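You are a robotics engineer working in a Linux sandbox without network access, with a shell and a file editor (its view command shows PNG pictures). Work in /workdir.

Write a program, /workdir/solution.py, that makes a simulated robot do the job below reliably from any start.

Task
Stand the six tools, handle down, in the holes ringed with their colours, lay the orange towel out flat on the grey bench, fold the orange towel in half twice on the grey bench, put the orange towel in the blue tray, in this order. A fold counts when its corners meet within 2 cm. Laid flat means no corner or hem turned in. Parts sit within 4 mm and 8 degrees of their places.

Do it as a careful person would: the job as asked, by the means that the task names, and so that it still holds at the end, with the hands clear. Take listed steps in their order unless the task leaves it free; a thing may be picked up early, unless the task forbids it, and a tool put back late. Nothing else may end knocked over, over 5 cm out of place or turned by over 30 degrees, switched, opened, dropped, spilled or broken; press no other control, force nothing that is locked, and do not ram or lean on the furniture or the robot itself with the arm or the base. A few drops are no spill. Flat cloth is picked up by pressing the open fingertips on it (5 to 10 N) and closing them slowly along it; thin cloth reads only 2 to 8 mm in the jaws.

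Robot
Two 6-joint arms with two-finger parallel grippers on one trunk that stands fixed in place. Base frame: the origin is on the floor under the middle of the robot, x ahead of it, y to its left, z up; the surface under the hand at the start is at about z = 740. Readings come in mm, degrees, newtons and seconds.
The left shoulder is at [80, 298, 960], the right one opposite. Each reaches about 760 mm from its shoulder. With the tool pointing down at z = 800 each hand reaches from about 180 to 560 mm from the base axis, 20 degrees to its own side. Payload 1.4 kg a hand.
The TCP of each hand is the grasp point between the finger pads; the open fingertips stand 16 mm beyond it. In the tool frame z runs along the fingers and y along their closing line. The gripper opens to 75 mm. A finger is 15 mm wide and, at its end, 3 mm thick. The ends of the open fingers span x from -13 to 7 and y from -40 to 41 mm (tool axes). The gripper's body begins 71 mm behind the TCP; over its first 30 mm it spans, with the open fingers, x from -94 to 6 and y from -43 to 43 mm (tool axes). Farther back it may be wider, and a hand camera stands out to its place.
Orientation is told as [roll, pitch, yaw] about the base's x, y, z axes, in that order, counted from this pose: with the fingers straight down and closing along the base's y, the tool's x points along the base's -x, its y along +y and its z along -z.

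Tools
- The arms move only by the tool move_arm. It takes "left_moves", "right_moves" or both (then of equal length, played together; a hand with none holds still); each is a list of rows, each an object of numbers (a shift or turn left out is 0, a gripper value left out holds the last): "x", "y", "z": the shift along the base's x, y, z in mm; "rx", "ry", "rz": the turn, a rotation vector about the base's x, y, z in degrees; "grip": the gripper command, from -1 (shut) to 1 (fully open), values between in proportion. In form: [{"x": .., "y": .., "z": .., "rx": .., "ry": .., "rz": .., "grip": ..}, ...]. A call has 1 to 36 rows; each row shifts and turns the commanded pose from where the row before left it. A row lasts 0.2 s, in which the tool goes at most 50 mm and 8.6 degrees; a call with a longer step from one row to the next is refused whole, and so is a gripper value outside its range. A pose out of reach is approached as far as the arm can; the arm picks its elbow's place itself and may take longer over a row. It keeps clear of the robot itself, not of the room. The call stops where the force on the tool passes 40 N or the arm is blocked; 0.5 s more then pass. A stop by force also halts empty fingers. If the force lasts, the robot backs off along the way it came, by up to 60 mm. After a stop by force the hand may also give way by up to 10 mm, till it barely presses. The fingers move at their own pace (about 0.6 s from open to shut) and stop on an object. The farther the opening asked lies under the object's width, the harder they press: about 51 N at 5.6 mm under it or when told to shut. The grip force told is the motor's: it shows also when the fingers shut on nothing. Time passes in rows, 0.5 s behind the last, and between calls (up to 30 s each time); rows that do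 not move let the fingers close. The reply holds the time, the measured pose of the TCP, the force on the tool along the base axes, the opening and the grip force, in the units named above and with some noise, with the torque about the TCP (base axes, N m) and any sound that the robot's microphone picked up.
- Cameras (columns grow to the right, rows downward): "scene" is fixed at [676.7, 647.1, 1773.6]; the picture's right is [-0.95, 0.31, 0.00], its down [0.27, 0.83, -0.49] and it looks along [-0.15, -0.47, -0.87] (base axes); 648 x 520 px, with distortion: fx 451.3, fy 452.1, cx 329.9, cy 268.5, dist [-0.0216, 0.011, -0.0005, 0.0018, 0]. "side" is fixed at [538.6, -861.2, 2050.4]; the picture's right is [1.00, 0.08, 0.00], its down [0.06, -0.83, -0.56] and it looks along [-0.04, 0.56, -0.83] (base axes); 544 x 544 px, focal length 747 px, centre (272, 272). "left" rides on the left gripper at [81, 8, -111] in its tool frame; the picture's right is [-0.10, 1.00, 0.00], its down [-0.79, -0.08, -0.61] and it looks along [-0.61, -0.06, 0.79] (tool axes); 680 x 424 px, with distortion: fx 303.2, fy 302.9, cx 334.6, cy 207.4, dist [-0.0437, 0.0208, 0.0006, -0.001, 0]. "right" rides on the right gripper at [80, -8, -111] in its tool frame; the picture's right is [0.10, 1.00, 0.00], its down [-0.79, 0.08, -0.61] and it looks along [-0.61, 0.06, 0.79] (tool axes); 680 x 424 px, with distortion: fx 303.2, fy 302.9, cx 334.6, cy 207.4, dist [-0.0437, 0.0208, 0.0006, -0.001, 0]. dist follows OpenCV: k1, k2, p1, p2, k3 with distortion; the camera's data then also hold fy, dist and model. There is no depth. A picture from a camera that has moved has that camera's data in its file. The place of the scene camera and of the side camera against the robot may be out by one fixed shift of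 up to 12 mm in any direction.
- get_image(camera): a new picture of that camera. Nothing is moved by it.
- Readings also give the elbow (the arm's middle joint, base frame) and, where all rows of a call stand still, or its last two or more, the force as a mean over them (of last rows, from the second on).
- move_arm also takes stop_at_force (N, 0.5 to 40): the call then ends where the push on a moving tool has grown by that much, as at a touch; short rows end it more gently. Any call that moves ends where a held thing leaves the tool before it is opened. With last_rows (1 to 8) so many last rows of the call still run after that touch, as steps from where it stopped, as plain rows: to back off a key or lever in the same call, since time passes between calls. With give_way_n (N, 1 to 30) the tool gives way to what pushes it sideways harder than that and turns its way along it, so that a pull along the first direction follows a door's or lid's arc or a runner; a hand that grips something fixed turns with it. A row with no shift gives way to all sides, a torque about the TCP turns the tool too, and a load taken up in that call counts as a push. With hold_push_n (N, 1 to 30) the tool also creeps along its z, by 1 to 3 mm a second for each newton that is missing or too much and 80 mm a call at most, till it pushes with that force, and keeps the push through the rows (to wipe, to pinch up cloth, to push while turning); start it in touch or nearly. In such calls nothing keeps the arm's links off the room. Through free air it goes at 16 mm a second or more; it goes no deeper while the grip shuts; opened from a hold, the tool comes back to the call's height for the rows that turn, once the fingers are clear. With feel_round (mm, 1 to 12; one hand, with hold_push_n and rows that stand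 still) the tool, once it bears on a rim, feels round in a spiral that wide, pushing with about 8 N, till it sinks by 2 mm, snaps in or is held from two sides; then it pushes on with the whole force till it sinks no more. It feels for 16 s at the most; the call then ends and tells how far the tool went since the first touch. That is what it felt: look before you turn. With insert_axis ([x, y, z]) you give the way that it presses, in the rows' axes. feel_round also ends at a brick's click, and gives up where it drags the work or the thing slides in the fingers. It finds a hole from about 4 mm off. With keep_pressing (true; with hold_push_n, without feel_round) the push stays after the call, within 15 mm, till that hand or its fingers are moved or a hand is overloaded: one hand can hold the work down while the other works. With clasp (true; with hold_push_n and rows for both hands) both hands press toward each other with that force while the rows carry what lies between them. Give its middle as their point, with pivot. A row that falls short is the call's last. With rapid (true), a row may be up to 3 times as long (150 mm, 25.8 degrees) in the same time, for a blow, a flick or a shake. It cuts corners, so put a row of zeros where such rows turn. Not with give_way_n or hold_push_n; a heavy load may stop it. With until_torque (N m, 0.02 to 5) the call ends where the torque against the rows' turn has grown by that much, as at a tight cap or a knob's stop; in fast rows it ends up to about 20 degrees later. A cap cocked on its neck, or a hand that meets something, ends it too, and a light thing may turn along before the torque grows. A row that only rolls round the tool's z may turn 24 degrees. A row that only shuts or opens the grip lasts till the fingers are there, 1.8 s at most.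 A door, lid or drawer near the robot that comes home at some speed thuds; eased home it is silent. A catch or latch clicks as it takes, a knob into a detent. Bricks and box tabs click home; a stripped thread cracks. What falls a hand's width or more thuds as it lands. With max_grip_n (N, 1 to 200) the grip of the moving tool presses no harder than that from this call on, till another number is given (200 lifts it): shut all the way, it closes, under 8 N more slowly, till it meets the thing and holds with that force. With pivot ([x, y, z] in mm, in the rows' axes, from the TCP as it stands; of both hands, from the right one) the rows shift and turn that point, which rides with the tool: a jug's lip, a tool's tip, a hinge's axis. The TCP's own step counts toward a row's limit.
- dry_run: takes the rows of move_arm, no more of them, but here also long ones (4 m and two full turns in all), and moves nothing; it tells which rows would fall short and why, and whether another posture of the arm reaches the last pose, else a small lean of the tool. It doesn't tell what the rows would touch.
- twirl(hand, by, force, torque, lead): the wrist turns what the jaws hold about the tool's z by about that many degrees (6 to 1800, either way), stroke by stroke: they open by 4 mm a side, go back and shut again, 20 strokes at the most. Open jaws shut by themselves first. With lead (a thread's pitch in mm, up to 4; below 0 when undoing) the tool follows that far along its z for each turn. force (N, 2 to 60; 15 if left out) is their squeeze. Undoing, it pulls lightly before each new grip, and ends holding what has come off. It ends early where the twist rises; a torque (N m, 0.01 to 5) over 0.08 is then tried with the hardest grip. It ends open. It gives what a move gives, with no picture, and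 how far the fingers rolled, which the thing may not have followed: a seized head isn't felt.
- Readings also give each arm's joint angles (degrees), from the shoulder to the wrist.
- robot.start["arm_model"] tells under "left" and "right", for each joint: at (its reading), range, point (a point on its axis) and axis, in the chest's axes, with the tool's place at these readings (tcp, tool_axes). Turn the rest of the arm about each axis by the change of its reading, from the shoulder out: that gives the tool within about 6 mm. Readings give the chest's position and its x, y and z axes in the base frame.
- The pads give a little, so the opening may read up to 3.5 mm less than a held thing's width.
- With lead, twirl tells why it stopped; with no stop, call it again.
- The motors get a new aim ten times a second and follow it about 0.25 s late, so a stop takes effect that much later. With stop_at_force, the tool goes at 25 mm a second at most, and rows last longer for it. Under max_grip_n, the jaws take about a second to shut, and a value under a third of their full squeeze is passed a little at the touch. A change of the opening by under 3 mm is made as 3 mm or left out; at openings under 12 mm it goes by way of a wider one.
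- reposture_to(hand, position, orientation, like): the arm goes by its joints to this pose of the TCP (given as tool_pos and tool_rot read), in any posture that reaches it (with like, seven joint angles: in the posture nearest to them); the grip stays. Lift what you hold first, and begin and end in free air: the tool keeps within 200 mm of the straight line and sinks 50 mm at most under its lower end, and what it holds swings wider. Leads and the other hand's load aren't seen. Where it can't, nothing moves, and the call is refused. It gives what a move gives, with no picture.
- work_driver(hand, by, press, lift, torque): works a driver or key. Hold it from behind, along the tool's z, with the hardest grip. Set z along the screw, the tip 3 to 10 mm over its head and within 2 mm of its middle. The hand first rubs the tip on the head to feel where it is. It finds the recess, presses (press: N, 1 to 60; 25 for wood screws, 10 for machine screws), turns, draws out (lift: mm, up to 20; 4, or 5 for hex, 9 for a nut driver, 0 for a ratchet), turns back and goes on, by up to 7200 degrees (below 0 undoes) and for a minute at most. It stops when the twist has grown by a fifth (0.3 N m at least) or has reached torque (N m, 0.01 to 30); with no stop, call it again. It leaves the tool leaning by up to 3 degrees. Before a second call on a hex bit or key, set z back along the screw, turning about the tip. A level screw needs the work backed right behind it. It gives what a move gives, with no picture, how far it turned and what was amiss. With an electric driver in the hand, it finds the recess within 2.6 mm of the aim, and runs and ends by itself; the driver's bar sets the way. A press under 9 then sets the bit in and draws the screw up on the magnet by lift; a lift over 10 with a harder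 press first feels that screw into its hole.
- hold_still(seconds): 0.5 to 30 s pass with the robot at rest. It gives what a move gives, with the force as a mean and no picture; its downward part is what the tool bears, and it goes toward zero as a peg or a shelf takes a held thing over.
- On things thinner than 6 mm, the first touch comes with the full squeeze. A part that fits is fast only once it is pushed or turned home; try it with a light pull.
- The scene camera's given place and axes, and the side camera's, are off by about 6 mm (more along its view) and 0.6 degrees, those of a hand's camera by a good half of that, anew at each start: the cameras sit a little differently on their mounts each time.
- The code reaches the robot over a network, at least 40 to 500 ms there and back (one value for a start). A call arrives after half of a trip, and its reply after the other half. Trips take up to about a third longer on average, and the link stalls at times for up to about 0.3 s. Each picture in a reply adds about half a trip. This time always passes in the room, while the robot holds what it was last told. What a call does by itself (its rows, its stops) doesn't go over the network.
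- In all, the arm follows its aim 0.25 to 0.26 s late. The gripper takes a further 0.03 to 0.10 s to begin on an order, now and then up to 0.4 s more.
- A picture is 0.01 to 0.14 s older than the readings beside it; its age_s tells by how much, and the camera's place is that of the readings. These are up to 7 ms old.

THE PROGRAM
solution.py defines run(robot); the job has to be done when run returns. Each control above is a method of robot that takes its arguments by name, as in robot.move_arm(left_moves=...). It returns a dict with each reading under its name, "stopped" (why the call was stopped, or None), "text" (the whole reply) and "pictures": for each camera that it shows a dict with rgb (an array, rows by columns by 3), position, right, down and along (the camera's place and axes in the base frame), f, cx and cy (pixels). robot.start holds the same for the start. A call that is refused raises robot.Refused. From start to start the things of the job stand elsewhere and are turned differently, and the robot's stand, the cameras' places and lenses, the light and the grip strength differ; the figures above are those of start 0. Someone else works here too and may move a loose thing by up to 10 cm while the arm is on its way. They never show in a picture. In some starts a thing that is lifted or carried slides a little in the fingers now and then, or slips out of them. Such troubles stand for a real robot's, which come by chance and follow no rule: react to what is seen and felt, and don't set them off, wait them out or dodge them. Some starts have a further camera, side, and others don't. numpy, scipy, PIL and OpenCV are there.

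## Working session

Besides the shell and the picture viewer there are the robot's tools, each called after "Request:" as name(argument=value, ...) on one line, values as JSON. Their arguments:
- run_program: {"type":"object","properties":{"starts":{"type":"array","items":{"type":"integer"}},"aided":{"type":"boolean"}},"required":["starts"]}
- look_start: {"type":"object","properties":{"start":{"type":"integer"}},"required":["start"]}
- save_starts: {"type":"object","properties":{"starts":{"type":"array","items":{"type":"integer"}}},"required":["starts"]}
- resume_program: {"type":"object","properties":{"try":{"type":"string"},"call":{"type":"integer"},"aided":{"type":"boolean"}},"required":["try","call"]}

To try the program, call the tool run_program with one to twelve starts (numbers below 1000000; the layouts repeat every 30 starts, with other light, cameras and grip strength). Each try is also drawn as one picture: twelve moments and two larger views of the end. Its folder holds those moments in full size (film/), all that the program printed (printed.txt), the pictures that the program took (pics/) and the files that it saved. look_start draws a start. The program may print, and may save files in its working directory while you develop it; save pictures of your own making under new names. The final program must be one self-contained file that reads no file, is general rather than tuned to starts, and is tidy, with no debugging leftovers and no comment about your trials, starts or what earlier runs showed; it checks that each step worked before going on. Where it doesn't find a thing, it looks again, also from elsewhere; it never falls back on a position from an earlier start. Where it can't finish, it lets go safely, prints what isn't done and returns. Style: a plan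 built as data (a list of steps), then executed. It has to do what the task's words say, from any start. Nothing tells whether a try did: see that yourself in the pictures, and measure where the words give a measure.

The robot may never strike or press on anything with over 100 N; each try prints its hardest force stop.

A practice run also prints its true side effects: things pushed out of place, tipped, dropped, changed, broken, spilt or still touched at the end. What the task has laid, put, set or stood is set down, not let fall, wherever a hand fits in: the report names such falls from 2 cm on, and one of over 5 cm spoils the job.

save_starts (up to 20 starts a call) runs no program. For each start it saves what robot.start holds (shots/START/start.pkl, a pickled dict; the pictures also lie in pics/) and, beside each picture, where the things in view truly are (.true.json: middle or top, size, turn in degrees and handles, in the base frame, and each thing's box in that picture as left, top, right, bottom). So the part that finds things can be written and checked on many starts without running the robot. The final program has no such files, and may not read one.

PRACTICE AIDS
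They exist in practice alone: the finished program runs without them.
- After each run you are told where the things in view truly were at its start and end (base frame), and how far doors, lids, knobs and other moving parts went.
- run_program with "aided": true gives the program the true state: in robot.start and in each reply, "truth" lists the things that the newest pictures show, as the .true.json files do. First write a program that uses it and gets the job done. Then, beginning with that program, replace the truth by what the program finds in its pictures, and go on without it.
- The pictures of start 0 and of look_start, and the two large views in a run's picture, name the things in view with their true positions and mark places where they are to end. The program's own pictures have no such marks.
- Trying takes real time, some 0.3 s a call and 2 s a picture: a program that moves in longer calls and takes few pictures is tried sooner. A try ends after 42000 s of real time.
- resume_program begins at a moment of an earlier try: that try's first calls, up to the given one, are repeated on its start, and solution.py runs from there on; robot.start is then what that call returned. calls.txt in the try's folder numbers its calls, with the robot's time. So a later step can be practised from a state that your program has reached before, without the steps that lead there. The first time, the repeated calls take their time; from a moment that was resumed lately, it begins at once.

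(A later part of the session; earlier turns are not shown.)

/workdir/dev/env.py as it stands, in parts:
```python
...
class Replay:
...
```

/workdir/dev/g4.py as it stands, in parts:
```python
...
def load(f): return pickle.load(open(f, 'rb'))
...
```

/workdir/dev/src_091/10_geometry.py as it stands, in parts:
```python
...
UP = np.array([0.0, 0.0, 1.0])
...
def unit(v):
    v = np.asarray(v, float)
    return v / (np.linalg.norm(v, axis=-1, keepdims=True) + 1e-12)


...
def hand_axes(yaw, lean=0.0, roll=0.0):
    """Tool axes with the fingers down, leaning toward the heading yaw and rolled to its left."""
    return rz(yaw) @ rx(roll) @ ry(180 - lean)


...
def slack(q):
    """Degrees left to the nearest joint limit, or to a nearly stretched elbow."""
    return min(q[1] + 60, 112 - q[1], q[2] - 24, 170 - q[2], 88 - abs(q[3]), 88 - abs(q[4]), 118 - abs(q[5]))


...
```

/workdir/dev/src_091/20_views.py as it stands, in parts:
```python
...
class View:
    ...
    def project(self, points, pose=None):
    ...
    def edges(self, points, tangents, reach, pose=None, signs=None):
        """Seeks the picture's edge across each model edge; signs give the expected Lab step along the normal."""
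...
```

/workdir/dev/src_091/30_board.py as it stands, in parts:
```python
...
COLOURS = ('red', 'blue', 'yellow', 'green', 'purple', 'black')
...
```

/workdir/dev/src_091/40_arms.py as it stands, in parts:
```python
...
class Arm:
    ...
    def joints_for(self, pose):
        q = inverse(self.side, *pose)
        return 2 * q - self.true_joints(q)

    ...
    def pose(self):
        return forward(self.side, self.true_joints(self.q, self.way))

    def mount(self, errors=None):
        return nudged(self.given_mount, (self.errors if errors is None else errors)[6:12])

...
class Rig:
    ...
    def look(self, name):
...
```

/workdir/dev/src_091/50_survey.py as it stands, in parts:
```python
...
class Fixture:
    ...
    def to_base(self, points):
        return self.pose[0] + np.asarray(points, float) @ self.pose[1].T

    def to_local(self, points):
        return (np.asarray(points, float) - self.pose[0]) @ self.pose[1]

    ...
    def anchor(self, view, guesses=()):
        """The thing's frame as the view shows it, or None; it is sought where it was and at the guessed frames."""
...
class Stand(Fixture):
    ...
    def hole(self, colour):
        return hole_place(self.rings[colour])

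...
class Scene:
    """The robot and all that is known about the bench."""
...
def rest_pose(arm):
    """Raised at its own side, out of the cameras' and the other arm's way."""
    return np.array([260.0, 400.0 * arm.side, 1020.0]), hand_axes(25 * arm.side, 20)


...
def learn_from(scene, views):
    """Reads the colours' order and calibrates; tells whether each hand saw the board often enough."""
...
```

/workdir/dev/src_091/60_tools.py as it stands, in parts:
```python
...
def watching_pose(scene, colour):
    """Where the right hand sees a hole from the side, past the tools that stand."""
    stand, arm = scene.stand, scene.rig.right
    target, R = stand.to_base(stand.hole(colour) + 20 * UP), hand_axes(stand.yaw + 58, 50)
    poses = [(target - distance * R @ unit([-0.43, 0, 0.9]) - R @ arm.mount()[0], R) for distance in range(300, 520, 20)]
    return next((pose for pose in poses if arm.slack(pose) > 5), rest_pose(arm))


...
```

View /workdir/runs/091_start20/pics/049_right.png

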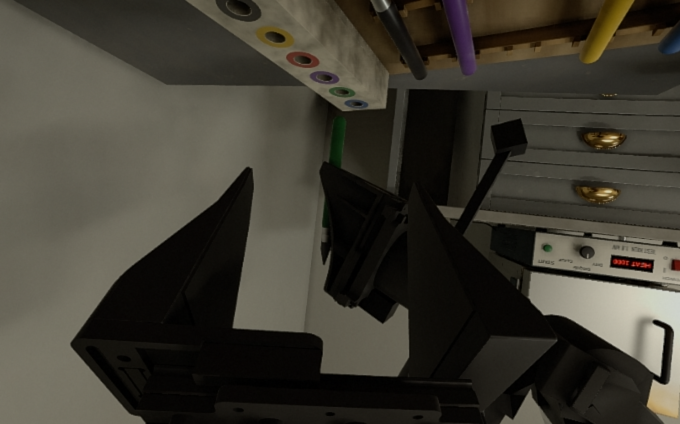

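```bash
cd /workdir; sed -n 1,80p runs/091_start20/calls.txt | cut -c1-200; cat dev/src/20_views.py; sed -n 1,206p dev/src/30_board.py
```

```text
1 3.5 s move_arm
2 3.6 s get_image
3 4.0 s get_image
4 4.2 s get_image
5 10.5 s move_arm
6 10.6 s get_image
7 13.6 s move_arm
8 13.7 s get_image
9 17.8 s move_arm
10 18.0 s get_image
11 20.7 s move_arm
12 20.9 s get_image
13 24.2 s move_arm
14 24.4 s get_image
15 27.1 s move_arm
16 27.2 s get_image
17 32.0 s move_arm
18 34.9 s move_arm
19 35.0 s get_image
20 38.4 s move_arm
21 38.7 s get_image
22 42.8 s move_arm
23 43.0 s get_image
24 46.7 s move_arm
25 46.9 s get_image
26 49.8 s move_arm
27 50.0 s get_image
28 67.9 s move_arm
29 69.6 s move_arm
30 69.7 s get_image
31 71.7 s move_arm
32 73.0 s move_arm
33 74.6 s move_arm
34 75.9 s move_arm
35 77.1 s move_arm
36 79.2 s move_arm
37 80.6 s move_arm
38 88.5 s move_arm
39 88.7 s get_image
40 88.9 s get_image
41 90.9 s move_arm
42 96.4 s move_arm
43 96.5 s get_image
44 96.8 s get_image
45 100.3 s move_arm
46 100.5 s get_image
47 110.2 s move_arm
48 110.3 s get_image
49 110.5 s get_image
50 112.7 s move_arm
51 118.0 s move_arm
52 118.1 s get_image
53 118.4 s get_image
54 121.7 s move_arm
55 121.9 s get_image
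56 131.4 s move_arm
57 131.6 s get_image
58 131.8 s get_image
59 134.0 s move_arm
60 139.2 s move_arm
61 139.4 s get_image
62 139.6 s get_image
63 143.0 s move_arm
64 143.1 s get_image
65 149.2 s move_arm
66 151.5 s move_arm
67 152.7 s move_arm
68 154.2 s move_arm
69 155.4 s move_arm
70 156.7 s move_arm
71 158.6 s move_arm
72 160.1 s move_arm
73 165.8 s move_arm
74 165.9 s get_image
75 171.7 s move_arm
76 175.5 s move_arm
77 175.7 s get_image
78 180.0 s move_arm
79 180.2 s get_image
80 186.5 s move_arm


# ---------------------------------------------------------------- pictures

def camera_pose(picture):
    u, _, v = np.linalg.svd(np.column_stack([picture['right'], picture['down'], picture['along']]))
    return np.array(picture['position'], float), u @ v


def sample(image, uv):
    """Image values at pixel places; whole numbers are the pixels' corners."""
    uv = np.clip(uv, -1e4, 1e4).astype(np.float32) - 0.5
    return cv2.remap(image, uv[..., 0], uv[..., 1], cv2.INTER_LINEAR)


class View:
    """A picture, with the best known pose of its camera."""

    def __init__(self, name, picture, pose):
        self.name, self.rgb, self.pose = name, picture['rgb'], pose
        self.focal = np.array([picture['f'], picture.get('fy', picture['f'])])
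        self.centre = np.array([picture['cx'], picture['cy']])
        self.dist = np.array(picture.get('dist', np.zeros(5)), float)
        self.lab = cv2.cvtColor(self.rgb.astype(np.float32) / 255, cv2.COLOR_RGB2Lab)
        self.free = np.ones(self.rgb.shape[:2], np.float32)

    def project(self, points, pose=None):
        C, R = pose or self.pose
        local = (np.asarray(points, float) - C) @ R
        depth = np.maximum(local[..., 2], 1e-3)
        x, y = local[..., 0] / depth, local[..., 1] / depth
        k1, k2, p1, p2, k3 = self.dist
        r2 = np.minimum(x * x + y * y, 4)
        s = 1 + r2 * (k1 + r2 * (k2 + r2 * k3))
        bent = np.stack([x * s + 2 * p1 * x * y + p2 * (r2 + 2 * x * x), y * s + p1 * (r2 + 2 * y * y) + 2 * p2 * x * y], -1)
        return bent * self.focal + self.centre

    def rays(self, uv):
        uv = np.asarray(uv, float)
        xy = cv2.undistortPoints(((uv - self.centre) / self.focal).reshape(-1, 1, 2), np.eye(3), self.dist).reshape(uv.shape)
        return unit(np.concatenate([xy, np.ones_like(xy[..., :1])], -1)) @ self.pose[1].T

    def on_level(self, uv, z):
        d = self.rays(uv)
        return self.pose[0] + d * (z - self.pose[0][2]) / np.minimum(d[..., 2:], -1e-3)

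    def covered_by(self, parts):
        """The pixels in which these convex parts show."""
        mask = np.zeros(self.free.shape, np.uint8)
        for part in parts:
            if ((part - self.pose[0]) @ self.pose[1][:, 2]).min() > 5:
                cv2.fillConvexPoly(mask, cv2.convexHull(np.round(np.clip(self.project(part), -4000, 4000)).astype(np.int32)), 1)
        return mask > 0

    def hide(self, parts):
        """Marks what lies behind these convex parts as not to be read."""
        self.free[self.covered_by(parts)] = 0

    def sees(self, points, pose=None):
        return sample(self.free, self.project(points, pose)[None])[0] > 0.99

    def edges(self, points, tangents, reach, pose=None, signs=None):
        """Seeks the picture's edge across each model edge; signs give the expected Lab step along the normal."""
        uv = self.project(points, pose)
        tangent = unit(self.project(points + 0.5 * tangents, pose) - uv)
        normal = tangent[:, ::-1] * [1, -1]
        s = np.arange(-reach - 2, reach + 2.01, 0.5)
        lines = uv[:, None] + s[:, None] * normal[:, None]
        profile = sum(sample(self.lab, lines + k * tangent[:, None]) for k in (-1, 0, 1)) / 3
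        slope = 2 * gaussian_filter1d(profile, 1.4, axis=1, order=1)
        strength = length(slope * [0.6, 1, 1]) if signs is None else np.einsum('nsc,nc->ns', slope, signs)
        usable = sample(self.free, lines) > 0.99
        usable[:, 3:-3] &= usable[:, :-6] & usable[:, 6:]
        peaks = (strength[:, 1:-1] >= strength[:, :-2]) & (strength[:, 1:-1] >= strength[:, 2:]) & usable[:, 1:-1]
        merit = np.where(peaks, strength[:, 1:-1] * np.exp(-0.5 * (s[1:-1] / reach) ** 2), 0)[:, 3:-3]
        i, k = np.arange(len(uv)), merit.argmax(1) + 4
        a, b, c = strength[i, k - 1], strength[i, k], strength[i, k + 1]
        shift = s[k] + 0.25 * (a - c) / np.minimum(a - 2 * b + c, -1e-6)
        found = (merit.max(1) > 0) & (b > 1.5) & usable[:, len(s) // 2]
        return uv + shift[:, None] * normal, normal, found


class Plan:
    """A level grid of square cells on which pictures are laid out as seen from above."""

    def __init__(self, low, high, cell):
        self.low, self.cell = np.array(low[:2], float), cell
        self.shape = tuple(np.ceil((np.array(high[:2]) - self.low) / cell).astype(int) + 1)
        self.xy = self.low + cell * np.stack(np.indices(self.shape), -1)

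    def lay(self, view, image, z):
        return sample(image, view.project(np.dstack([self.xy, np.full(self.shape, z)])))


# Hue, its tolerance, and the least saturation of each colour.
HUES = {'red': (2, 10, 0.45), 'yellow': (47, 8, 0.62), 'green': (135, 40, 0.3), 'blue': (212, 22, 0.35),
        'purple': (275, 32, 0.28), 'orange': (20, 11, 0.5)}


def colour_mask(view, colour):
    hsv = cv2.cvtColor(cv2.GaussianBlur(view.rgb, (0, 0), 0.7).astype(np.float32) / 255, cv2.COLOR_RGB2HSV)
    if colour == 'black':
        dark = (hsv[..., 2] < 0.42 * np.percentile(hsv[..., 2], 70)) & (hsv[..., 1] * hsv[..., 2] < 0.09)
        blackness = cv2.GaussianBlur(view.lab @ np.float32(CONTRAST['black']), (0, 0), 0.7)
        sheen = (cv2.morphologyEx(blackness, cv2.MORPH_TOPHAT, np.ones((31, 31))) > 9) & (hsv[..., 1] < 0.33)
        return (dark | sheen) * view.free
    hue, tolerance, saturation = HUES[colour]
    return ((abs(wrap(hsv[..., 0] - hue)) < tolerance) & (hsv[..., 1] > saturation) & (hsv[..., 2] > 0.1)) * view.free


# ---------------------------------------------------------------- the tool board
# The board's frame lies on the bench under its middle, x toward the stand, y toward the handles' ends.

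BOARD_HALF, BOARD_TOP = np.array([170.0, 110.0]), 12.0
STAND_X, STAND_HALF, STAND_TOP = 136.2, np.array([27.0, 104.0]), 52.0
RING_PITCH, RING_RADIUS, HOLE_DEPTH = 34.0, 13.1, 32.0
NOTCH_X, NOTCH_Z = -149.8 + 43.0 * np.arange(6), 30.4
HANDLE_RADIUS, HANDLE_LENGTH, HANDLE_END_Y = 6.5, 110.0, 80.0
TOOL_LENGTH, HEAD_RADIUS, END_RADIUS = 155.0, 11.0, 4.0
RAIL_Y, RAIL_TOP = (-12.0, 60.0), 28.0
# Direction in Lab space in which each colour stands out from wood, stone and bench.
CONTRAST = {'red': (0, 1, 0), 'yellow': (0.2, 0, 1), 'green': (0, -1, 0), 'blue': (0, 0, -1), 'purple': (0, 0.6, -0.8),
            'black': (-0.6, 0, -0.8), 'wood': (0, 0, 1), 'stone': (1, 0, 0)}
COLOURS = ('red', 'blue', 'yellow', 'green', 'purple', 'black')


def hole_place(index):
    return np.array([STAND_X, (index - 2.5) * RING_PITCH, STAND_TOP])


def board_outline(grow=0.0):
    return np.array([[-1, -1, 0], [1, -1, 0], [1, 1, 0], [-1, 1, 0]]) * np.append(BOARD_HALF + grow, 0)


class Outline:
    """Model edges: points, tangents, the direction into the thing, and its colour contrast."""

    def __init__(self):
        self.rows = []

    def line(self, a, b, count, inward, colour):
        a, b = np.asarray(a, float), np.asarray(b, float)
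        for s in (np.arange(count) + 0.5) / count:
            self.rows.append([a + s * (b - a), unit(b - a), inward, CONTRAST[colour]])

    def ring(self, centre, colour):
        for a in np.arange(14) * 360 / 14:
            self.rows.append([centre + RING_RADIUS * along(a), along(a + 90), -along(a), CONTRAST[colour]])

    def handle(self, end, axis, eye, colour, count=10, with_end=False):
        """The two flanks of a handle, the rim at its ferrule and perhaps its end, as seen from eye."""
        toward = eye - end - (eye - end) @ axis * axis
        near = HANDLE_RADIUS / max(length(toward), 2 * HANDLE_RADIUS)
        toward = unit(toward)
        side = np.cross(axis, toward)
        for sign in (-1, 1):
            normal = near * toward + sign * np.sqrt(1 - near ** 2) * side
            flank = end + HANDLE_RADIUS * normal
            self.line(flank + 6 * axis, flank + (HANDLE_LENGTH - 5) * axis, count, -normal, colour)
        rim = end + HANDLE_LENGTH * axis
        for a in (-0.5, 0.0, 0.5):
            normal = np.cos(a) * toward + np.sin(a) * side
            self.rows.append([rim + HANDLE_RADIUS * normal, np.cross(axis, normal), -axis, CONTRAST[colour]])
            if with_end:
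                normal = normal * np.sign((eye - end) @ axis)
                self.rows.append([end + END_RADIUS * normal, np.cross(axis, normal), axis, CONTRAST[colour]])

    def arrays(self):
        return np.array(self.rows, float).reshape(-1, 4, 3).transpose(1, 0, 2)


def board_edges(eye, lying):
    """What a camera at eye sees of the board and of the handles that lie on it."""
    out = Outline()
    bx, by = BOARD_HALF
    if eye[0] > -bx:
        out.line((-bx, 10 - by, BOARD_TOP), (-bx, by - 10, BOARD_TOP), 14, (1, 0, 0), 'wood')
    for s in (-1, 1):
        if s * eye[1] < by:
            out.line((10 - bx, s * by, BOARD_TOP), (95, s * by, BOARD_TOP), 16, (0, -s, 0), 'wood')
    for colour, (end, axis) in lying.items():
        out.handle(end, axis, eye, colour)
    return out.arrays()


def stand_edges(eye, rings):
    """What a camera at eye sees of the stand and its rings."""
    out = Outline()
    sx, sy = STAND_HALF
    if eye[0] < STAND_X - sx:
        out.line((STAND_X - sx, 6 - sy, BOARD_TOP), (STAND_X - sx, sy - 6, BOARD_TOP), 10, (0, 0, 1), 'stone')
    for s in (-1, 1):
        if s * (eye[0] - STAND_X) < sx:
            out.line((STAND_X + s * sx, 6 - sy, STAND_TOP), (STAND_X + s * sx, sy - 6, STAND_TOP), 14, (-s, 0, 0), 'stone')
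        if s * eye[1] < sy:
            out.line((STAND_X + 3 - sx, s * sy, STAND_TOP), (STAND_X + sx - 3, s * sy, STAND_TOP), 6, (0, -s, 0), 'stone')
    for colour, index in rings.items():
        out.ring(hole_place(index) + 0.2 * UP, colour)
    return out.arrays()


def match_edges(view, pose, edges, reach, by_colour):
    """Picture places and normals of the model edges that were found, and which those are."""
    points, tangents, inward, contrast = edges
    signs = None
    if by_colour:
        uv = view.project(points, pose)
        tangent, inside = view.project(points + tangents, pose) - uv, view.project(points + inward, pose) - uv
        signs = contrast * np.sign(tangent[:, 1] * inside[:, 0] - tangent[:, 0] * inside[:, 1])[:, None]
    uv, normal, found = view.edges(points, tangents, reach, pose, signs)
    return uv[found], normal[found], found


def fit_camera(view, guess, spread, model, reaches):
    """Camera pose in the frame of the model's edges, its information matrix, and the count and share of edges that agree."""
    x = np.zeros(6)
    for reach in reaches:
        pose = nudged(guess, x)
        edges = model(pose[0])
        uv, normal, found = match_edges(view, pose, edges, reach, reach > 3)
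        points = edges[0][found]
        noise = max(reach / 5, 0.4)

        def misfit(y):
            across = ((view.project(points, nudged(guess, y)) - uv) * normal).sum(1) / noise
            return np.concatenate([np.sign(across) * np.sqrt(np.log1p(across ** 2)), y / spread])

        solved = least_squares(misfit, x, method='lm', max_nfev=150)
        x = solved.x
    agree = int((abs(solved.fun[:-6]) < 1.15).sum())
    return nudged(guess, x), solved.jac.T @ solved.jac, agree, agree / max(view.sees(edges[0], nudged(guess, x)).sum(), 1)


def standing_out(plan, views, colours, z, blur):
    """A plan of where these colours show at the height z in narrow patches, by the mean of the views."""
    laid = sum(plan.lay(view, sum(colour_mask(view, c) for c in colours).astype(np.float32), BENCH + z) for view in views)
    laid = laid / np.maximum(sum(plan.lay(view, view.free, BENCH + z) for view in views), min(len(views), 2))
    return cv2.GaussianBlur(laid, (0, 0), blur) - cv2.GaussianBlur(laid, (0, 0), 5)


def best_match(plan, layers, marks, yaws):
    """The score, place and heading at which the layers are highest under their marks."""
    best = (-np.inf, None, None)
    for yaw in yaws:
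        score = 0
        for layer, points in zip(layers, marks):
            kernel = np.zeros((97, 97), np.float32)
            np.add.at(kernel, tuple(np.round((np.array(points) @ rz(yaw).T)[:, :2] / plan.cell + 48).astype(int).T), 1)
            score = score + cv2.filter2D(layer, -1, kernel, borderType=cv2.BORDER_CONSTANT)
        k = np.unravel_index(score.argmax(), score.shape)
        best = max(best, (score[k], plan.xy[k], yaw), key=lambda b: b[0])
    return best


def search_board(view):
    """Rough place and heading of the board, and a score from 0 to 1, by the row of handles and the row of rings."""
    plan = Plan((100, -250), (900, 700), 4.0)
    layers = [standing_out(plan, [view], COLOURS[:-1], z, blur) for z, blur in ((NOTCH_Z, 1.3), (STAND_TOP, 1.5))]
    marks = [[(x, y, 0) for x in NOTCH_X[:-1] for y in np.linspace(-24, 72, 7)], [hole_place(k) for k in range(6) for _ in range(4)]]
    score, xy, yaw = best_match(plan, layers, marks, range(-60, 61, 3))
    return xy, yaw, score / 22


def search_stand(view, rings):
    """Rough place and heading of the stand's frame, by its rings in their order."""
    plan = Plan((100, -250), (900, 700), 4.0)
    layers = [standing_out(plan, [view], [colour], STAND_TOP, 1.0) for colour in COLOURS[:-1]]
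    marks = [[hole_place(rings[colour]) + 10 * along(a) for a in range(0, 360, 45)] for colour in COLOURS[:-1]]
    return best_match(plan, layers, marks, range(-75, 76, 3))[1:]


def align_colours(view, pose, marks, reach=70):
    """The camera's pose, turned so that the points marked for each colour fall on that colour."""
    layers = {}
    for colour in marks:
        mask = colour_mask(view, colour).astype(np.float32)
        layers[colour] = cv2.GaussianBlur(mask, (0, 0), 2.0) - cv2.GaussianBlur(mask, (0, 0), 9.0)
    shifts = np.stack(np.meshgrid(*[np.arange(-reach, reach + 1, 2.0)] * 2), -1).reshape(-1, 1, 2)
    best = (-np.inf, None, None)
    for roll in (0, -2, 2, -4, 4, -6, 6):
        rolled = pose[0], pose[1] @ rz(roll)
        score = sum(np.sqrt(np.maximum(sample(layers[c], view.project(points, rolled) + shifts).mean(1), 0)) for c, points in marks.items())
        best = max(best, (score.max(), rolled, shifts[score.argmax()]), key=lambda b: b[0])
    points = np.vstack(list(marks.values()))
    rays = view.rays(view.project(points, best[1]) + best[2]) @ view.pose[1]
    return pose[0], Rotation.align_vectors(unit(points - pose[0]), rays)[0].as_matrix()


def read_colours(view, xy, yaw):
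    """For each colour but black, how much of it shows in each notch and on each ring."""
    notches = [[(x + dx, y, NOTCH_Z) for dx in (-4, 0, 4) for y in np.linspace(-20, 70, 8)] for x in NOTCH_X]
    rings = [[hole_place(k) + r * along(a) for r in (8, 11) for a in range(0, 360, 30)] for k in range(6)]
    spots = view.project(np.array(notches + rings) @ rz(yaw).T + at_height(xy, BENCH))
    return np.array([sample(colour_mask(view, c).astype(np.float32), spots).mean(1) for c in COLOURS[:-1]])


def assign_colours(amounts):
    """The place of each colour among six; black is where no other is."""
    return dict(zip(COLOURS, linear_sum_assignment(np.vstack([amounts, np.zeros(6)]), maximize=True)[1].tolist()))


def find_fingertips(views):
    """The tips of the two open fingers: what stays dark through several pictures of one hand."""
    grey = np.percentile([v.rgb[140:235].max(2).astype(np.float32) for v in views], 80, axis=0)
    tips = []
    for u0, u1 in ((215, 305), (365, 465)):
        crop = cv2.resize(grey[:, u0:u1], None, fx=4, fy=4, interpolation=cv2.INTER_CUBIC)
        dark = crop < (np.percentile(crop[-40:], 15) + np.percentile(crop[:120], 15)) / 2
        labels = cv2.connectedComponents(cv2.morphologyEx(dark.astype(np.uint8), cv2.MORPH_OPEN, np.ones((5, 5))))[1]
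        v, u = np.nonzero(labels == np.bincount(labels[-8:].ravel(), minlength=2)[1:].argmax() + 1)
        if not len(v):
            return None
        tips.append([u0 + (u[v < v.min() + 16].mean() + 0.5) / 4, 140 + v.min() / 4])
    return np.array(tips)
```

```bash
cd /workdir/dev; cat src/40_arms.py; cat > /tmp/r20.py <<'E'
from env import *
run='091_start20'
r=Replay(run); scene=Scene(r); rig=scene.rig
views=[]
while '037' not in r.files[0]:
    views.append(rig.look(os.path.basename(r.files[0])[:-4].split('_')[-1]))
print(learn_from(scene,views))
print(scene.stand.pose, scene.stand.yaw, scene.stand.rings)
for c in COLOURS: print(c, watching_pose(scene,c)[0], rest_pose(rig.right)[0])
import pickle
E
PYTHONPATH=. python3 /tmp/r20.py
```

```text
# ---------------------------------------------------------------- arms

FULL_OPENING = 75.0
FINGERTIPS = np.array([[5.8, -39.0, 13.5], [5.8, 39.0, 13.5]])
# How far the command must lead each joint before it moves, upward and downward in angle.
FRICTION = np.array([[0.3, 1.5, 0.85, 1.3, 1.1, 0.85], [-0.3, -1.45, -1.35, -1.3, -1.1, -0.85]])
GEAR_PLAY = np.array([0.25, 0.0, 0.0, 0.0, 0.1, 0.1])
STIFFNESS = np.array([80.0, 80.0, 80.0, 10.0, 10.0, 10.0])  # N m for one radian
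JOINT_RANGE = np.array([[-170, -80, 19, -87, -87, -117], [170, 115, 172, 87, 87, 117]])
WRIST_LEAD = np.array([0.0, 0.0, 0.0, 0.6, 0.6, 0.6])  # rows by which the slow wrist is led
# Spread of an arm's errors: six joint offsets, the camera's shift and turn, the wrist's sag.
ARM_ERROR_SPREAD = np.array([1.0, 1.0, 1.2, 2.0, 2.0, 2.0, 3.5, 3.5, 3.5, 0.35, 0.35, 0.35, 0.4])

# Cuts through a finger: tool z, the x of its slanting edge, its thickness.
FINGER_CUTS = ((16, -7, 3), (-10, -29, 9), (-32, -49, 15), (-42, -65, 19), (-55, -95, 24), (-70, -97, 27))


def box_corners(low, high):
    return np.array([[x, y, z] for x in (low[0], high[0]) for y in (low[1], high[1]) for z in (low[2], high[2])], float)


def gripper_parts(opening):
    """Convex parts of the hand, each by its corners in the tool's frame."""
    parts = [box_corners((-94, -43, -101), (6, 43, -71)), box_corners((-80, -35, -200), (-8, 35, -101)), box_corners((72, -20, -134), (96, 20, -109))]
    for side in (-1, 1):
        cuts = [[(x, side * (opening / 2 + y), z) for x in (7, edge) for y in (0, thickness)] for z, edge, thickness in FINGER_CUTS]
        parts += [np.array(a + b, float) for a, b in zip(cuts, cuts[1:])]
    return parts


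@lru_cache(maxsize=None)
def gripper_points(opening, count=5):
    """Points all over the hand, in the tool's frame."""
    pairs = [(a, b) for part in gripper_parts(opening) for k, a in enumerate(part) for b in part[k + 1:]]
    return np.unique(np.round([a + s * (b - a) for a, b in pairs for s in np.linspace(0, 1, count)]), axis=0)


def body_of(side, pose, opening):
    """Centres and radii of balls that cover the hand and its arm."""
    q = inverse(side, *pose)
    (shoulder, elbow, pitch, wrist), _ = arm_chain(side, q)
    crook = elbow + rz(q[0]) @ ry(q[1] + q[2]) @ [-60, 0, 0]
    motor = wrist + rz(q[0]) @ ry(q[1:4].sum()) @ [-66, 0, 0]
    links = [(shoulder + elbow) / 2, elbow, *np.linspace(crook, pitch, 5), wrist, motor]
    hand = pose[0] + gripper_points(5 * round(opening / 5), 3) @ pose[1].T
    return np.vstack([links, hand]), np.append([35, 45, 40, 36, 36, 38, 50, 42, 46], np.zeros(len(hand)))


class Arm:
    """One arm: what it reads, what it was told, and its calibration."""

    def __init__(self, name, start):
        self.name, self.side = name, SIDES[name]
        self.errors = np.zeros(len(ARM_ERROR_SPREAD))
        self.q, self.way = None, np.zeros(6)
        self.read(start)
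        self.aim = self.q.copy()
        p, R = forward(self.side, self.q)
        C, axes = camera_pose(start['pictures'][name])
        self.given_mount = R.T @ (C - p), R.T @ axes

    def read(self, reply):
        R = Rotation.from_euler('xyz', reply[self.name + '_tool_rot'], degrees=True).as_matrix() @ hand_axes(0)
        self.note(inverse(self.side, np.array(reply[self.name + '_tool_pos']), R))
        self.width, self.posture = reply[self.name + '_gripper_width'], list(reply[self.name + '_joint angles'])
        self.force = np.array(reply.get(self.name + '_mean force', reply[self.name + '_ft_force']))

    def read_picture(self, picture):
        C, axes = camera_pose(picture)
        R = axes @ self.given_mount[1].T
        self.note(inverse(self.side, C - R @ self.given_mount[0], R))

    def note(self, q):
        if self.q is not None:
            self.way = np.clip(self.way + (q - self.q) / np.maximum(GEAR_PLAY, 0.2), -1, 1)
        self.q = q

    def true_joints(self, q, way=0.0, errors=None):
        errors = self.errors if errors is None else errors
        reach = UPPER_ARM * np.sin(np.radians(q[1])) + FOREARM * np.sin(np.radians(q[1] + q[2] - ELBOW_BEND))
        sag = np.array([0, 0.0013 * (reach - 300), 0, (0.9 + errors[12]) * np.sin(np.radians(q[1:4].sum())), 0, 0])
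        return q + errors[:6] + sag - GEAR_PLAY * way

    def joints_for(self, pose):
        q = inverse(self.side, *pose)
        return 2 * q - self.true_joints(q)

    def slack(self, pose):
        q = self.joints_for(pose)
        return slack(q) if q[2] > ELBOW_BEND + 3 else q[2] - 24 - length(forward(self.side, self.true_joints(q))[0] - pose[0]) / 3

    @property
    def pose(self):
        return forward(self.side, self.true_joints(self.q, self.way))

    def mount(self, errors=None):
        return nudged(self.given_mount, (self.errors if errors is None else errors)[6:12])

    def camera(self, pose=None, errors=None):
        (p, R), (C, axes) = pose or self.pose, self.mount(errors)
        return p + R @ C, R @ axes

    def hide_gripper(self, view):
        """Marks the fingers and the gripper's body as not to be read in this hand's picture."""
        half = self.width / 2
        parts = [[(x, y, z) for x, z in ((9, -69), (-90, -69), (9, -90)) for y in (-60, 60)]]
        for s in (-1, 1):
            parts.append([(x, s * (half + y), z) for x, z, thick in ((8, 17, 4), (-5, 17, 4), (8, -8, 7), (-22, -8, 7)) for y in (-0.5, thick)])
            parts.append([(x, s * (half + y), z) for x, z, thick in ((8, -8, 7), (-22, -8, 7), (9, -50, 19), (9, -70, 21), (-72, -70, 21))
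                          for y in (-0.5, thick)])
        for part in parts:
            hull = cv2.convexHull(np.round(view.project(part, self.mount())).astype(np.int32))
            cv2.fillConvexPoly(view.free, hull, 0)
        view.free = cv2.erode(view.free, np.ones((3, 3)))

    def lean_for(self, q, force):
        """How far the command must lie beyond the joints for the tool to push with this force."""
        return np.degrees(np.degrees(jacobian(self.side, q)[:3].T @ force / 1000) / STIFFNESS)

    def aims(self, track):
        """Commands, one for each row, that take the joints along a track in spite of their friction."""
        where, lead, out = self.q.copy(), np.clip(self.aim - self.q, FRICTION[1], FRICTION[0]), []
        for k, q in enumerate(track):
            step = q - where
            moves = abs(step) > 0.12
            lead = np.where(moves, np.where(step > 0, FRICTION[0], FRICTION[1]), lead)
            where = np.where(moves, q, where)
            out.append(where + lead + WRIST_LEAD * (track[min(k + 1, len(track) - 1)] - q))
        return out


def pose_between(a, b, share):
    return a[0] + share * (b[0] - a[0]), turn(share * turn_of(b[1] @ a[1].T)) @ a[1]


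class Rig:
    """Both arms and all cameras."""

    def __init__(self, robot):
        self.robot = robot
        self.arms = {name: Arm(name, robot.start) for name in SIDES}
        self.left, self.right = self.arms['left'], self.arms['right']
        self.fixed = {name: camera_pose(p) for name, p in robot.start['pictures'].items() if name not in SIDES}
        self.stopped, self.time, self.began = None, 0.0, time.monotonic()

    @property
    def spent(self):
        """The share of the time allowed that has passed."""
        return max(self.time / TIME_LIMIT, (time.monotonic() - self.began) / WALL_TIME_LIMIT)

    def say(self, text):
        print('%5.0f s  %s.' % (self.time, text))

    def other(self, arm):
        return self.right if arm is self.left else self.left

    def look(self, name):
        picture = self.robot.get_image(camera=name)['pictures'][name]
        if name in self.fixed:
            return View(name, picture, self.fixed[name])
        arm = self.arms[name]
        arm.read_picture(picture)
        view = View(name, picture, arm.camera())
        view.joints = arm.q, arm.way
        arm.hide_gripper(view)
        return view

    def play(self, aims, grips=None, rest=0, **options):
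        """Sends joint commands, a list for each arm, as rows; grips lists an opening (mm) or None for each of them.

        Commands that the robot finds out of reach are left out."""
        grips, count = grips or {}, len(next(iter(aims.values())))
        aims = {arm: np.clip(track, *JOINT_RANGE) for arm, track in aims.items()}
        rows, owners = {arm: [] for arm in aims}, []
        last = {arm: forward(arm.side, arm.aim) for arm in aims}
        for k in range(count):
            poses = {arm: forward(arm.side, aims[arm][k]) for arm in aims}
            steps = {arm: np.append(poses[arm][0] - last[arm][0], turn_of(poses[arm][1] @ last[arm][1].T)) for arm in aims}
            parts = 1 + int(max(max(length(s[:3]) / 49, length(s[3:]) / 8.5) for s in steps.values()) / (3 if options.get('rapid') else 1))
            for arm in aims:
                row = dict(zip(('x', 'y', 'z', 'rx', 'ry', 'rz'), (steps[arm] / parts).tolist()))
                if arm in grips and grips[arm][k] is not None:
                    row['grip'] = float(np.clip(2 * grips[arm][k] / FULL_OPENING - 1, -1, 1))
                rows[arm] += [row] * parts
            last, owners = poses, owners + [k] * parts
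        for first in range(0, len(owners) + rest, 36):
            try:
                reply = self.robot.move_arm(**{arm.name + '_moves': (rows[arm] + [{}] * rest)[first:first + 36] for arm in aims}, **options)
            except self.robot.Refused as refusal:
                raise Failure('a move was refused: %s' % refusal)
            self.take(reply)
            short = [int(number) for key in reply if 'out of reach' in key for number in re.findall(r'\d+', str(reply[key]))[:1]]
            if self.stopped or short:
                break
        stopped = self.stopped
        for arm in aims:
            arm.aim = np.clip(arm.q, *JOINT_RANGE) if stopped or short else aims[arm][-1]
            if short and not stopped or arm.posture[3] < ELBOW_BEND:
                self.restate(arm)
        self.stopped = stopped
        if short and not stopped:
            k = owners[min(first + min(short), len(owners)) - 1] + 2
            if k < count:
                return self.play({arm: aims[arm][k:] for arm in aims}, {arm: grips[arm][k:] for arm in grips}, rest, **options)
        return not self.stopped

    def take(self, reply):
        self.stopped, self.time = reply['stopped'], reply['t']
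        for arm in self.arms.values():
            arm.read(reply)

    def restate(self, arm):
        """Rows only tell changes; this gives an arm's command anew as a whole, with the elbow bent the usual way."""
        p, R = forward(arm.side, arm.aim)
        angles = Rotation.from_matrix(R @ hand_axes(0).T).as_euler('xyz', degrees=True)
        like = np.array(arm.posture)
        like[[1, 3, 4]] = arm.aim[1:4]
        try:
            self.take(self.robot.reposture_to(hand=arm.name, position=p.tolist(), orientation=angles.tolist(), like=like.tolist()))
        except self.robot.Refused as refusal:
            self.say('The %s arm keeps its command: %s' % (arm.name, refusal))
            LOG('TROUBLE refused', refusal)

    def tracks(self, paths, speed, straight=True):
        """Joint tracks, row by row, through the waypoints of each arm.

        All arms pass their waypoints together; with no speed given, they pass one in each row."""
        poses = {arm: [arm.pose, *path] for arm, path in paths.items()}
        joints = {arm: np.array([arm.joints_for(pose) for pose in poses[arm]]) for arm in paths}
        rows = np.max([[1 + int(max(length(b[0] - a[0]) / (0.2 * speed), length(turn_of(b[1] @ a[1].T)) / 6.5, abs(step).max() / 7)) if speed else 1
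                        for a, b, step in zip(poses[arm], poses[arm][1:], np.diff(joints[arm], axis=0))] for arm in paths], axis=0)
        legs = [(k, (row + 1) / count) for k, count in enumerate(rows) for row in range(count)]
        return {arm: [arm.joints_for(pose_between(poses[arm][k], poses[arm][k + 1], s)) if straight else q[k] + s * (q[k + 1] - q[k])
                      for k, s in legs] for arm, q in joints.items()}

    def move(self, paths, speed=160.0, straight=True, openings=None, rest=1, push=None):
        """Moves the arms through their waypoints, setting the openings at the outset and pushing as told all along."""
        aims, options = {}, {} if speed else {'rapid': True}
        for arm, track in self.tracks(paths, speed, straight).items():
            aims[arm] = [a + (0 if push is None else arm.lean_for(q, push)) for a, q in zip(arm.aims(track), track)]
        grips = {arm: [opening] * len(aims[arm]) for arm, opening in (openings or {}).items()}
        return self.play(aims, grips, rest, **options)

    def grip(self, arms, openings, rest=0, **options):
        """Takes the fingers through a list of openings, one for each row, with the arms at rest."""
        return self.play({arm: [arm.aim] * len(openings) for arm in arms}, {arm: openings for arm in arms}, rest, **options)

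    def settle(self, goals, tolerance=1.5, point=np.zeros(3), weights=(1, 1, 1), tries=5, swing=True):
        """Works the joints free of their friction until a point of each tool is at its goal; tells the largest miss."""
        for done in range(tries + 1):
            aims, worst = {}, 0.0
            for arm, goal in goals.items():
                p, R = arm.pose
                miss = np.append((goal[0] + goal[1] @ point - p - R @ point) * weights, turn_of(goal[1] @ R.T))
                worst = max(worst, length(miss[:3]))
                if length(miss[:3]) < tolerance and length(miss[3:]) < 1.5 + tolerance / 2:
                    continue
                J = jacobian(arm.side, arm.q)
                J[:3] = (J[:3] + np.radians(np.cross(J[3:].T, R @ point)).T) * np.array(weights)[:, None]
                free, scale = np.array([swing] + [True] * 5), np.array([1, 1, 1, 0.6, 0.6, 0.6])
                for _ in range(2):
                    A = J * scale[:, None] * free
                    step = np.linalg.solve(A.T @ A + np.diag([0.6, 0.6, 0.6, 0.05, 0.05, 0.02]), A.T @ (miss * scale))
                    free = abs(step) > [0.12, 0.15, 0.15, 0.05, 0.05, 0.3]
                lead = arm.aim - arm.q
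                needed = np.where(step > 0, FRICTION[0], FRICTION[1]) * 0.9
                needed = np.where(lead / needed > 0.75, lead, needed)
                aims[arm] = [arm.q + np.where(free, step + needed, 0.6 * lead)]
            if not aims or done == tries:
                break
            if not self.play(aims, rest=2):
                return np.inf
        return worstTraceback (most recent call last):
  File "/tmp/r20.py", line 1, in <module>
    from env import *
  File "/workdir/dev/env.py", line 4, in <module>
    exec(compile(open(_f).read(), _f, 'exec'))
    ~~~~^^^^^^^^^^^^^^^^^^^^^^^^^^^^^^^^^^^^^^
  File "/workdir/dev/src/10_geometry.py", line 6, in <module>
    import cv2
ModuleNotFoundError: No module named 'cv2'
```

```bash
cd /workdir/dev; cat >> r20.py <<'E'
stand=scene.stand
print(r.files[:6])
vs=[]
for f in list(r.files)[:30]:
    name=os.path.basename(f)[:-4].split('_')[-1]
    v=rig.look(name)
    if name=='right':
        print(f, rig.right.pose[0], rig.right.q)
        old=stand.pose
        fr=stand.anchor(v); stand.pose=old
        img=cv2.resize(v.rgb,None,fx=2,fy=2,interpolation=cv2.INTER_CUBIC).copy()
        e=stand.edges(stand.to_local(v.pose[0]))
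        for u in v.project(stand.to_base(e[0])): cv2.circle(img,(int(2*u[0]),int(2*u[1])),1,(255,255,0),-1)
        vs.append(img[:330,300:1000])
cv2.imwrite('m.png',np.vstack(vs[:3])[...,::-1])
E
python3 r20.py | tail -n +24
```

```text
purple [518.4 145.3 882.9] [ 260. -400. 1020.]
black [553.2  66.4 877.9] [ 260. -400. 1020.]
['/workdir/runs/091_start20/pics/037_left.png', '/workdir/runs/091_start20/pics/049_right.png', '/workdir/runs/091_start20/pics/050_left.png', '/workdir/runs/091_start20/pics/054_scene.png', '/workdir/runs/091_start20/pics/055_side.png', '/workdir/runs/091_start20/pics/057_left.png']
/workdir/runs/091_start20/pics/049_right.png [505.  177.7 871.5] [ 41.7  70.   28.4  42.6 -24.6 -22.4]
   anchor Stand right 7 0.06 None
/workdir/runs/091_start20/pics/060_right.png [501.7 174.3 854.5] [ 41.7  73.6  23.8  46.3 -24.5 -22.8]
   anchor Stand right 2 0.02 None
/workdir/runs/091_start20/pics/071_right.png [501.1 173.6 849.3] [ 41.9  74.2  23.5  46.5 -24.3 -22.3]
   anchor Stand right 2 0.02 None
/workdir/runs/091_start20/pics/091_right.png [512.2 185.  906.7] [ 42.2  69.5  23.8  43.5 -24.9 -22.9]
   anchor Stand right 97 0.99 [ 2.6 -1.6 -8. ]
/workdir/runs/091_start20/pics/114_right.png [504.1 177.1 856.3] [ 41.8  76.   18.9  48.1 -24.6 -22.8]
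   anchor Stand right 3 0.03 None
/workdir/runs/091_start20/pics/132_right.png [511.9 184.7 901. ] [ 42.2  69.2  25.5  42.4 -24.9 -22.8]
   anchor Stand right 104 0.99 [ 3.5 -1.1 -5. ]
/workdir/runs/091_start20/pics/154_right.png [502.1 175.8 856.5] [ 41.9  72.5  26.   44.6 -24.8 -22.5]
   anchor Stand right 4 0.04 None
```

View /workdir/dev/m.png

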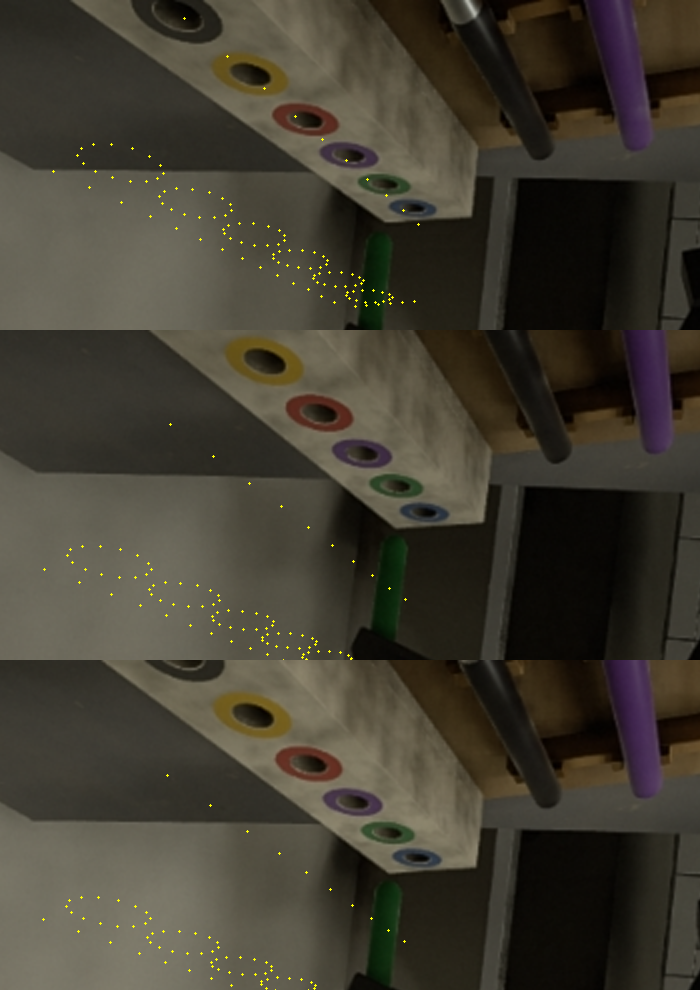

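```bash
cd /workdir/dev; for n in 049 060 071 091 114 132 154; do python3 - <<E
import json
p=json.load(open('/workdir/runs/091_start20/pics/${n}_right.json'))
print('$n',{k:p[k] for k in p if k in('position','along','age_s','t')})
E
done; sed -n 1,164p src/10_geometry.py | grep -n "def slack" -A12; grep -n "ELBOW_BEND\|UPPER_ARM\|^TIME_LIMIT\|^WALL" src/10_geometry.py; cat >> r20.py <<'E'
for c in COLOURS:
    print(c, [ (d, round(rig.right.slack((stand.to_base(stand.hole(c)+20*UP) - d*hand_axes(stand.yaw+58,50)@unit([-0.43,0,0.9]) - hand_axes(stand.yaw+58,50)@rig.right.mount()[0], hand_axes(stand.yaw+58,50))),1)) for d in range(300,520,20)])
print(rig.right.joints_for(watching_pose(scene,'green')))
E
python3 r20.py | tail -n 7
```

```text
049 {'position': [468.8, 27.7, 888.7], 'along': [0.2046, 0.9706, -0.1273], 'age_s': 0.023}
060 {'position': [466.4, 25.1, 877.7], 'along': [0.1949, 0.9669, -0.1648], 'age_s': 0.05}
071 {'position': [464.1, 25.8, 873.8], 'along': [0.1982, 0.9647, -0.1733], 'age_s': 0.023}
091 {'position': [474.3, 37.5, 914.3], 'along': [0.1934, 0.9789, -0.0657], 'age_s': 0.051}
114 {'position': [469.0, 27.8, 877.9], 'along': [0.1947, 0.9686, -0.1547], 'age_s': 0.045}
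132 {'position': [473.5, 37.6, 909.3], 'along': [0.1934, 0.9786, -0.0699], 'age_s': 0.052}
154 {'position': [465.8, 27.4, 877.9], 'along': [0.193, 0.9693, -0.153], 'age_s': 0.052}
152:def slack(q):
153-    """Degrees left to the nearest joint limit, or to a nearly stretched elbow."""
154-    return min(q[1] + 60, 112 - q[1], q[2] - 24, 170 - q[2], 88 - abs(q[3]), 88 - abs(q[4]), 118 - abs(q[5]))
155-
156-
157-def jacobian(side, q):
158-    """Shift (mm) and turn (degrees) of the tool for one degree at each joint."""
159-    points, R = arm_chain(side, q)
160-    tcp = points[3] + R @ WRIST_TO_TCP
161-    across = along(q[0] + 90)
162-    axes = np.array([UP, across, across, across, R @ rz(-q[5])[:, 0], R[:, 2]])
163-    pivots = np.array([arm_base(side), *points, points[3]])
164-    return np.vstack([np.radians(np.cross(axes, tcp - pivots)).T, axes.T])
16:TIME_LIMIT, WALL_TIME_LIMIT = 5400.0, 30000.0  # s on the robot's clock and on the computer's, after which the towel is left as it is
115:UPPER_ARM, FOREARM, WRIST_LINK, SHOULDER_OUT, ELBOW_BEND = 264.0, 252.2, 74.0, 20.0, 13.76
126:    a = np.radians([90, q[1], q[1] + q[2] - ELBOW_BEND, pitch])
127:    links = np.array([SHOULDER_OUT, UPPER_ARM, FOREARM, WRIST_LINK])
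146:    bend = np.arccos(np.clip((out ** 2 + up ** 2 - UPPER_ARM ** 2 - FOREARM ** 2) / (2 * UPPER_ARM * FOREARM), -1, 1))
147:    shoulder = np.degrees(np.arctan2(out, up) - np.arctan2(FOREARM * np.sin(bend), UPPER_ARM + FOREARM * np.cos(bend)))
148:    elbow = np.degrees(bend) + ELBOW_BEND
red [(300, np.float64(17.9)), (320, np.float64(28.2)), (340, np.float64(36.0)), (360, np.float64(42.5)), (380, np.float64(48.0)), (400, np.float64(52.8)), (420, np.float64(54.4)), (440, np.float64(53.3)), (460, np.float64(52.2)), (480, np.float64(51.0)), (500, np.float64(49.8))]
blue [(300, np.float64(-17.2)), (320, np.float64(-12.1)), (340, np.float64(8.7)), (360, np.float64(23.4)), (380, np.float64(33.1)), (400, np.float64(40.8)), (420, np.float64(47.3)), (440, np.float64(53.0)), (460, np.float64(58.0)), (480, np.float64(59.2)), (500, np.float64(58.1))]
yellow [(300, np.float64(25.2)), (320, np.float64(33.3)), (340, np.float64(39.9)), (360, np.float64(45.4)), (380, np.float64(50.1)), (400, np.float64(53.0)), (420, np.float64(51.9)), (440, np.float64(50.8)), (460, np.float64(49.7)), (480, np.float64(48.5)), (500, np.float64(47.3))]
green [(300, np.float64(-12.3)), (320, np.float64(7.3)), (340, np.float64(22.3)), (360, np.float64(32.0)), (380, np.float64(39.7)), (400, np.float64(46.2)), (420, np.float64(51.7)), (440, np.float64(56.7)), (460, np.float64(57.5)), (480, np.float64(56.4)), (500, np.float64(55.3))]
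purple [(300, np.float64(4.4)), (320, np.float64(20.5)), (340, np.float64(30.5)), (360, np.float64(38.2)), (380, np.float64(44.6)), (400, np.float64(50.1)), (420, np.float64(54.9)), (440, np.float64(55.9)), (460, np.float64(54.8)), (480, np.float64(53.7)), (500, np.float64(52.5))]
black [(300, np.float64(29.9)), (320, np.float64(36.6)), (340, np.float64(42.2)), (360, np.float64(47.0)), (380, np.float64(51.1)), (400, np.float64(50.6)), (420, np.float64(49.5)), (440, np.float64(48.4)), (460, np.float64(47.3)), (480, np.float64(46.2)), (500, np.float64(45.0))]
[ 41.8  67.7  31.3  40.3 -24.2 -22.6]
```

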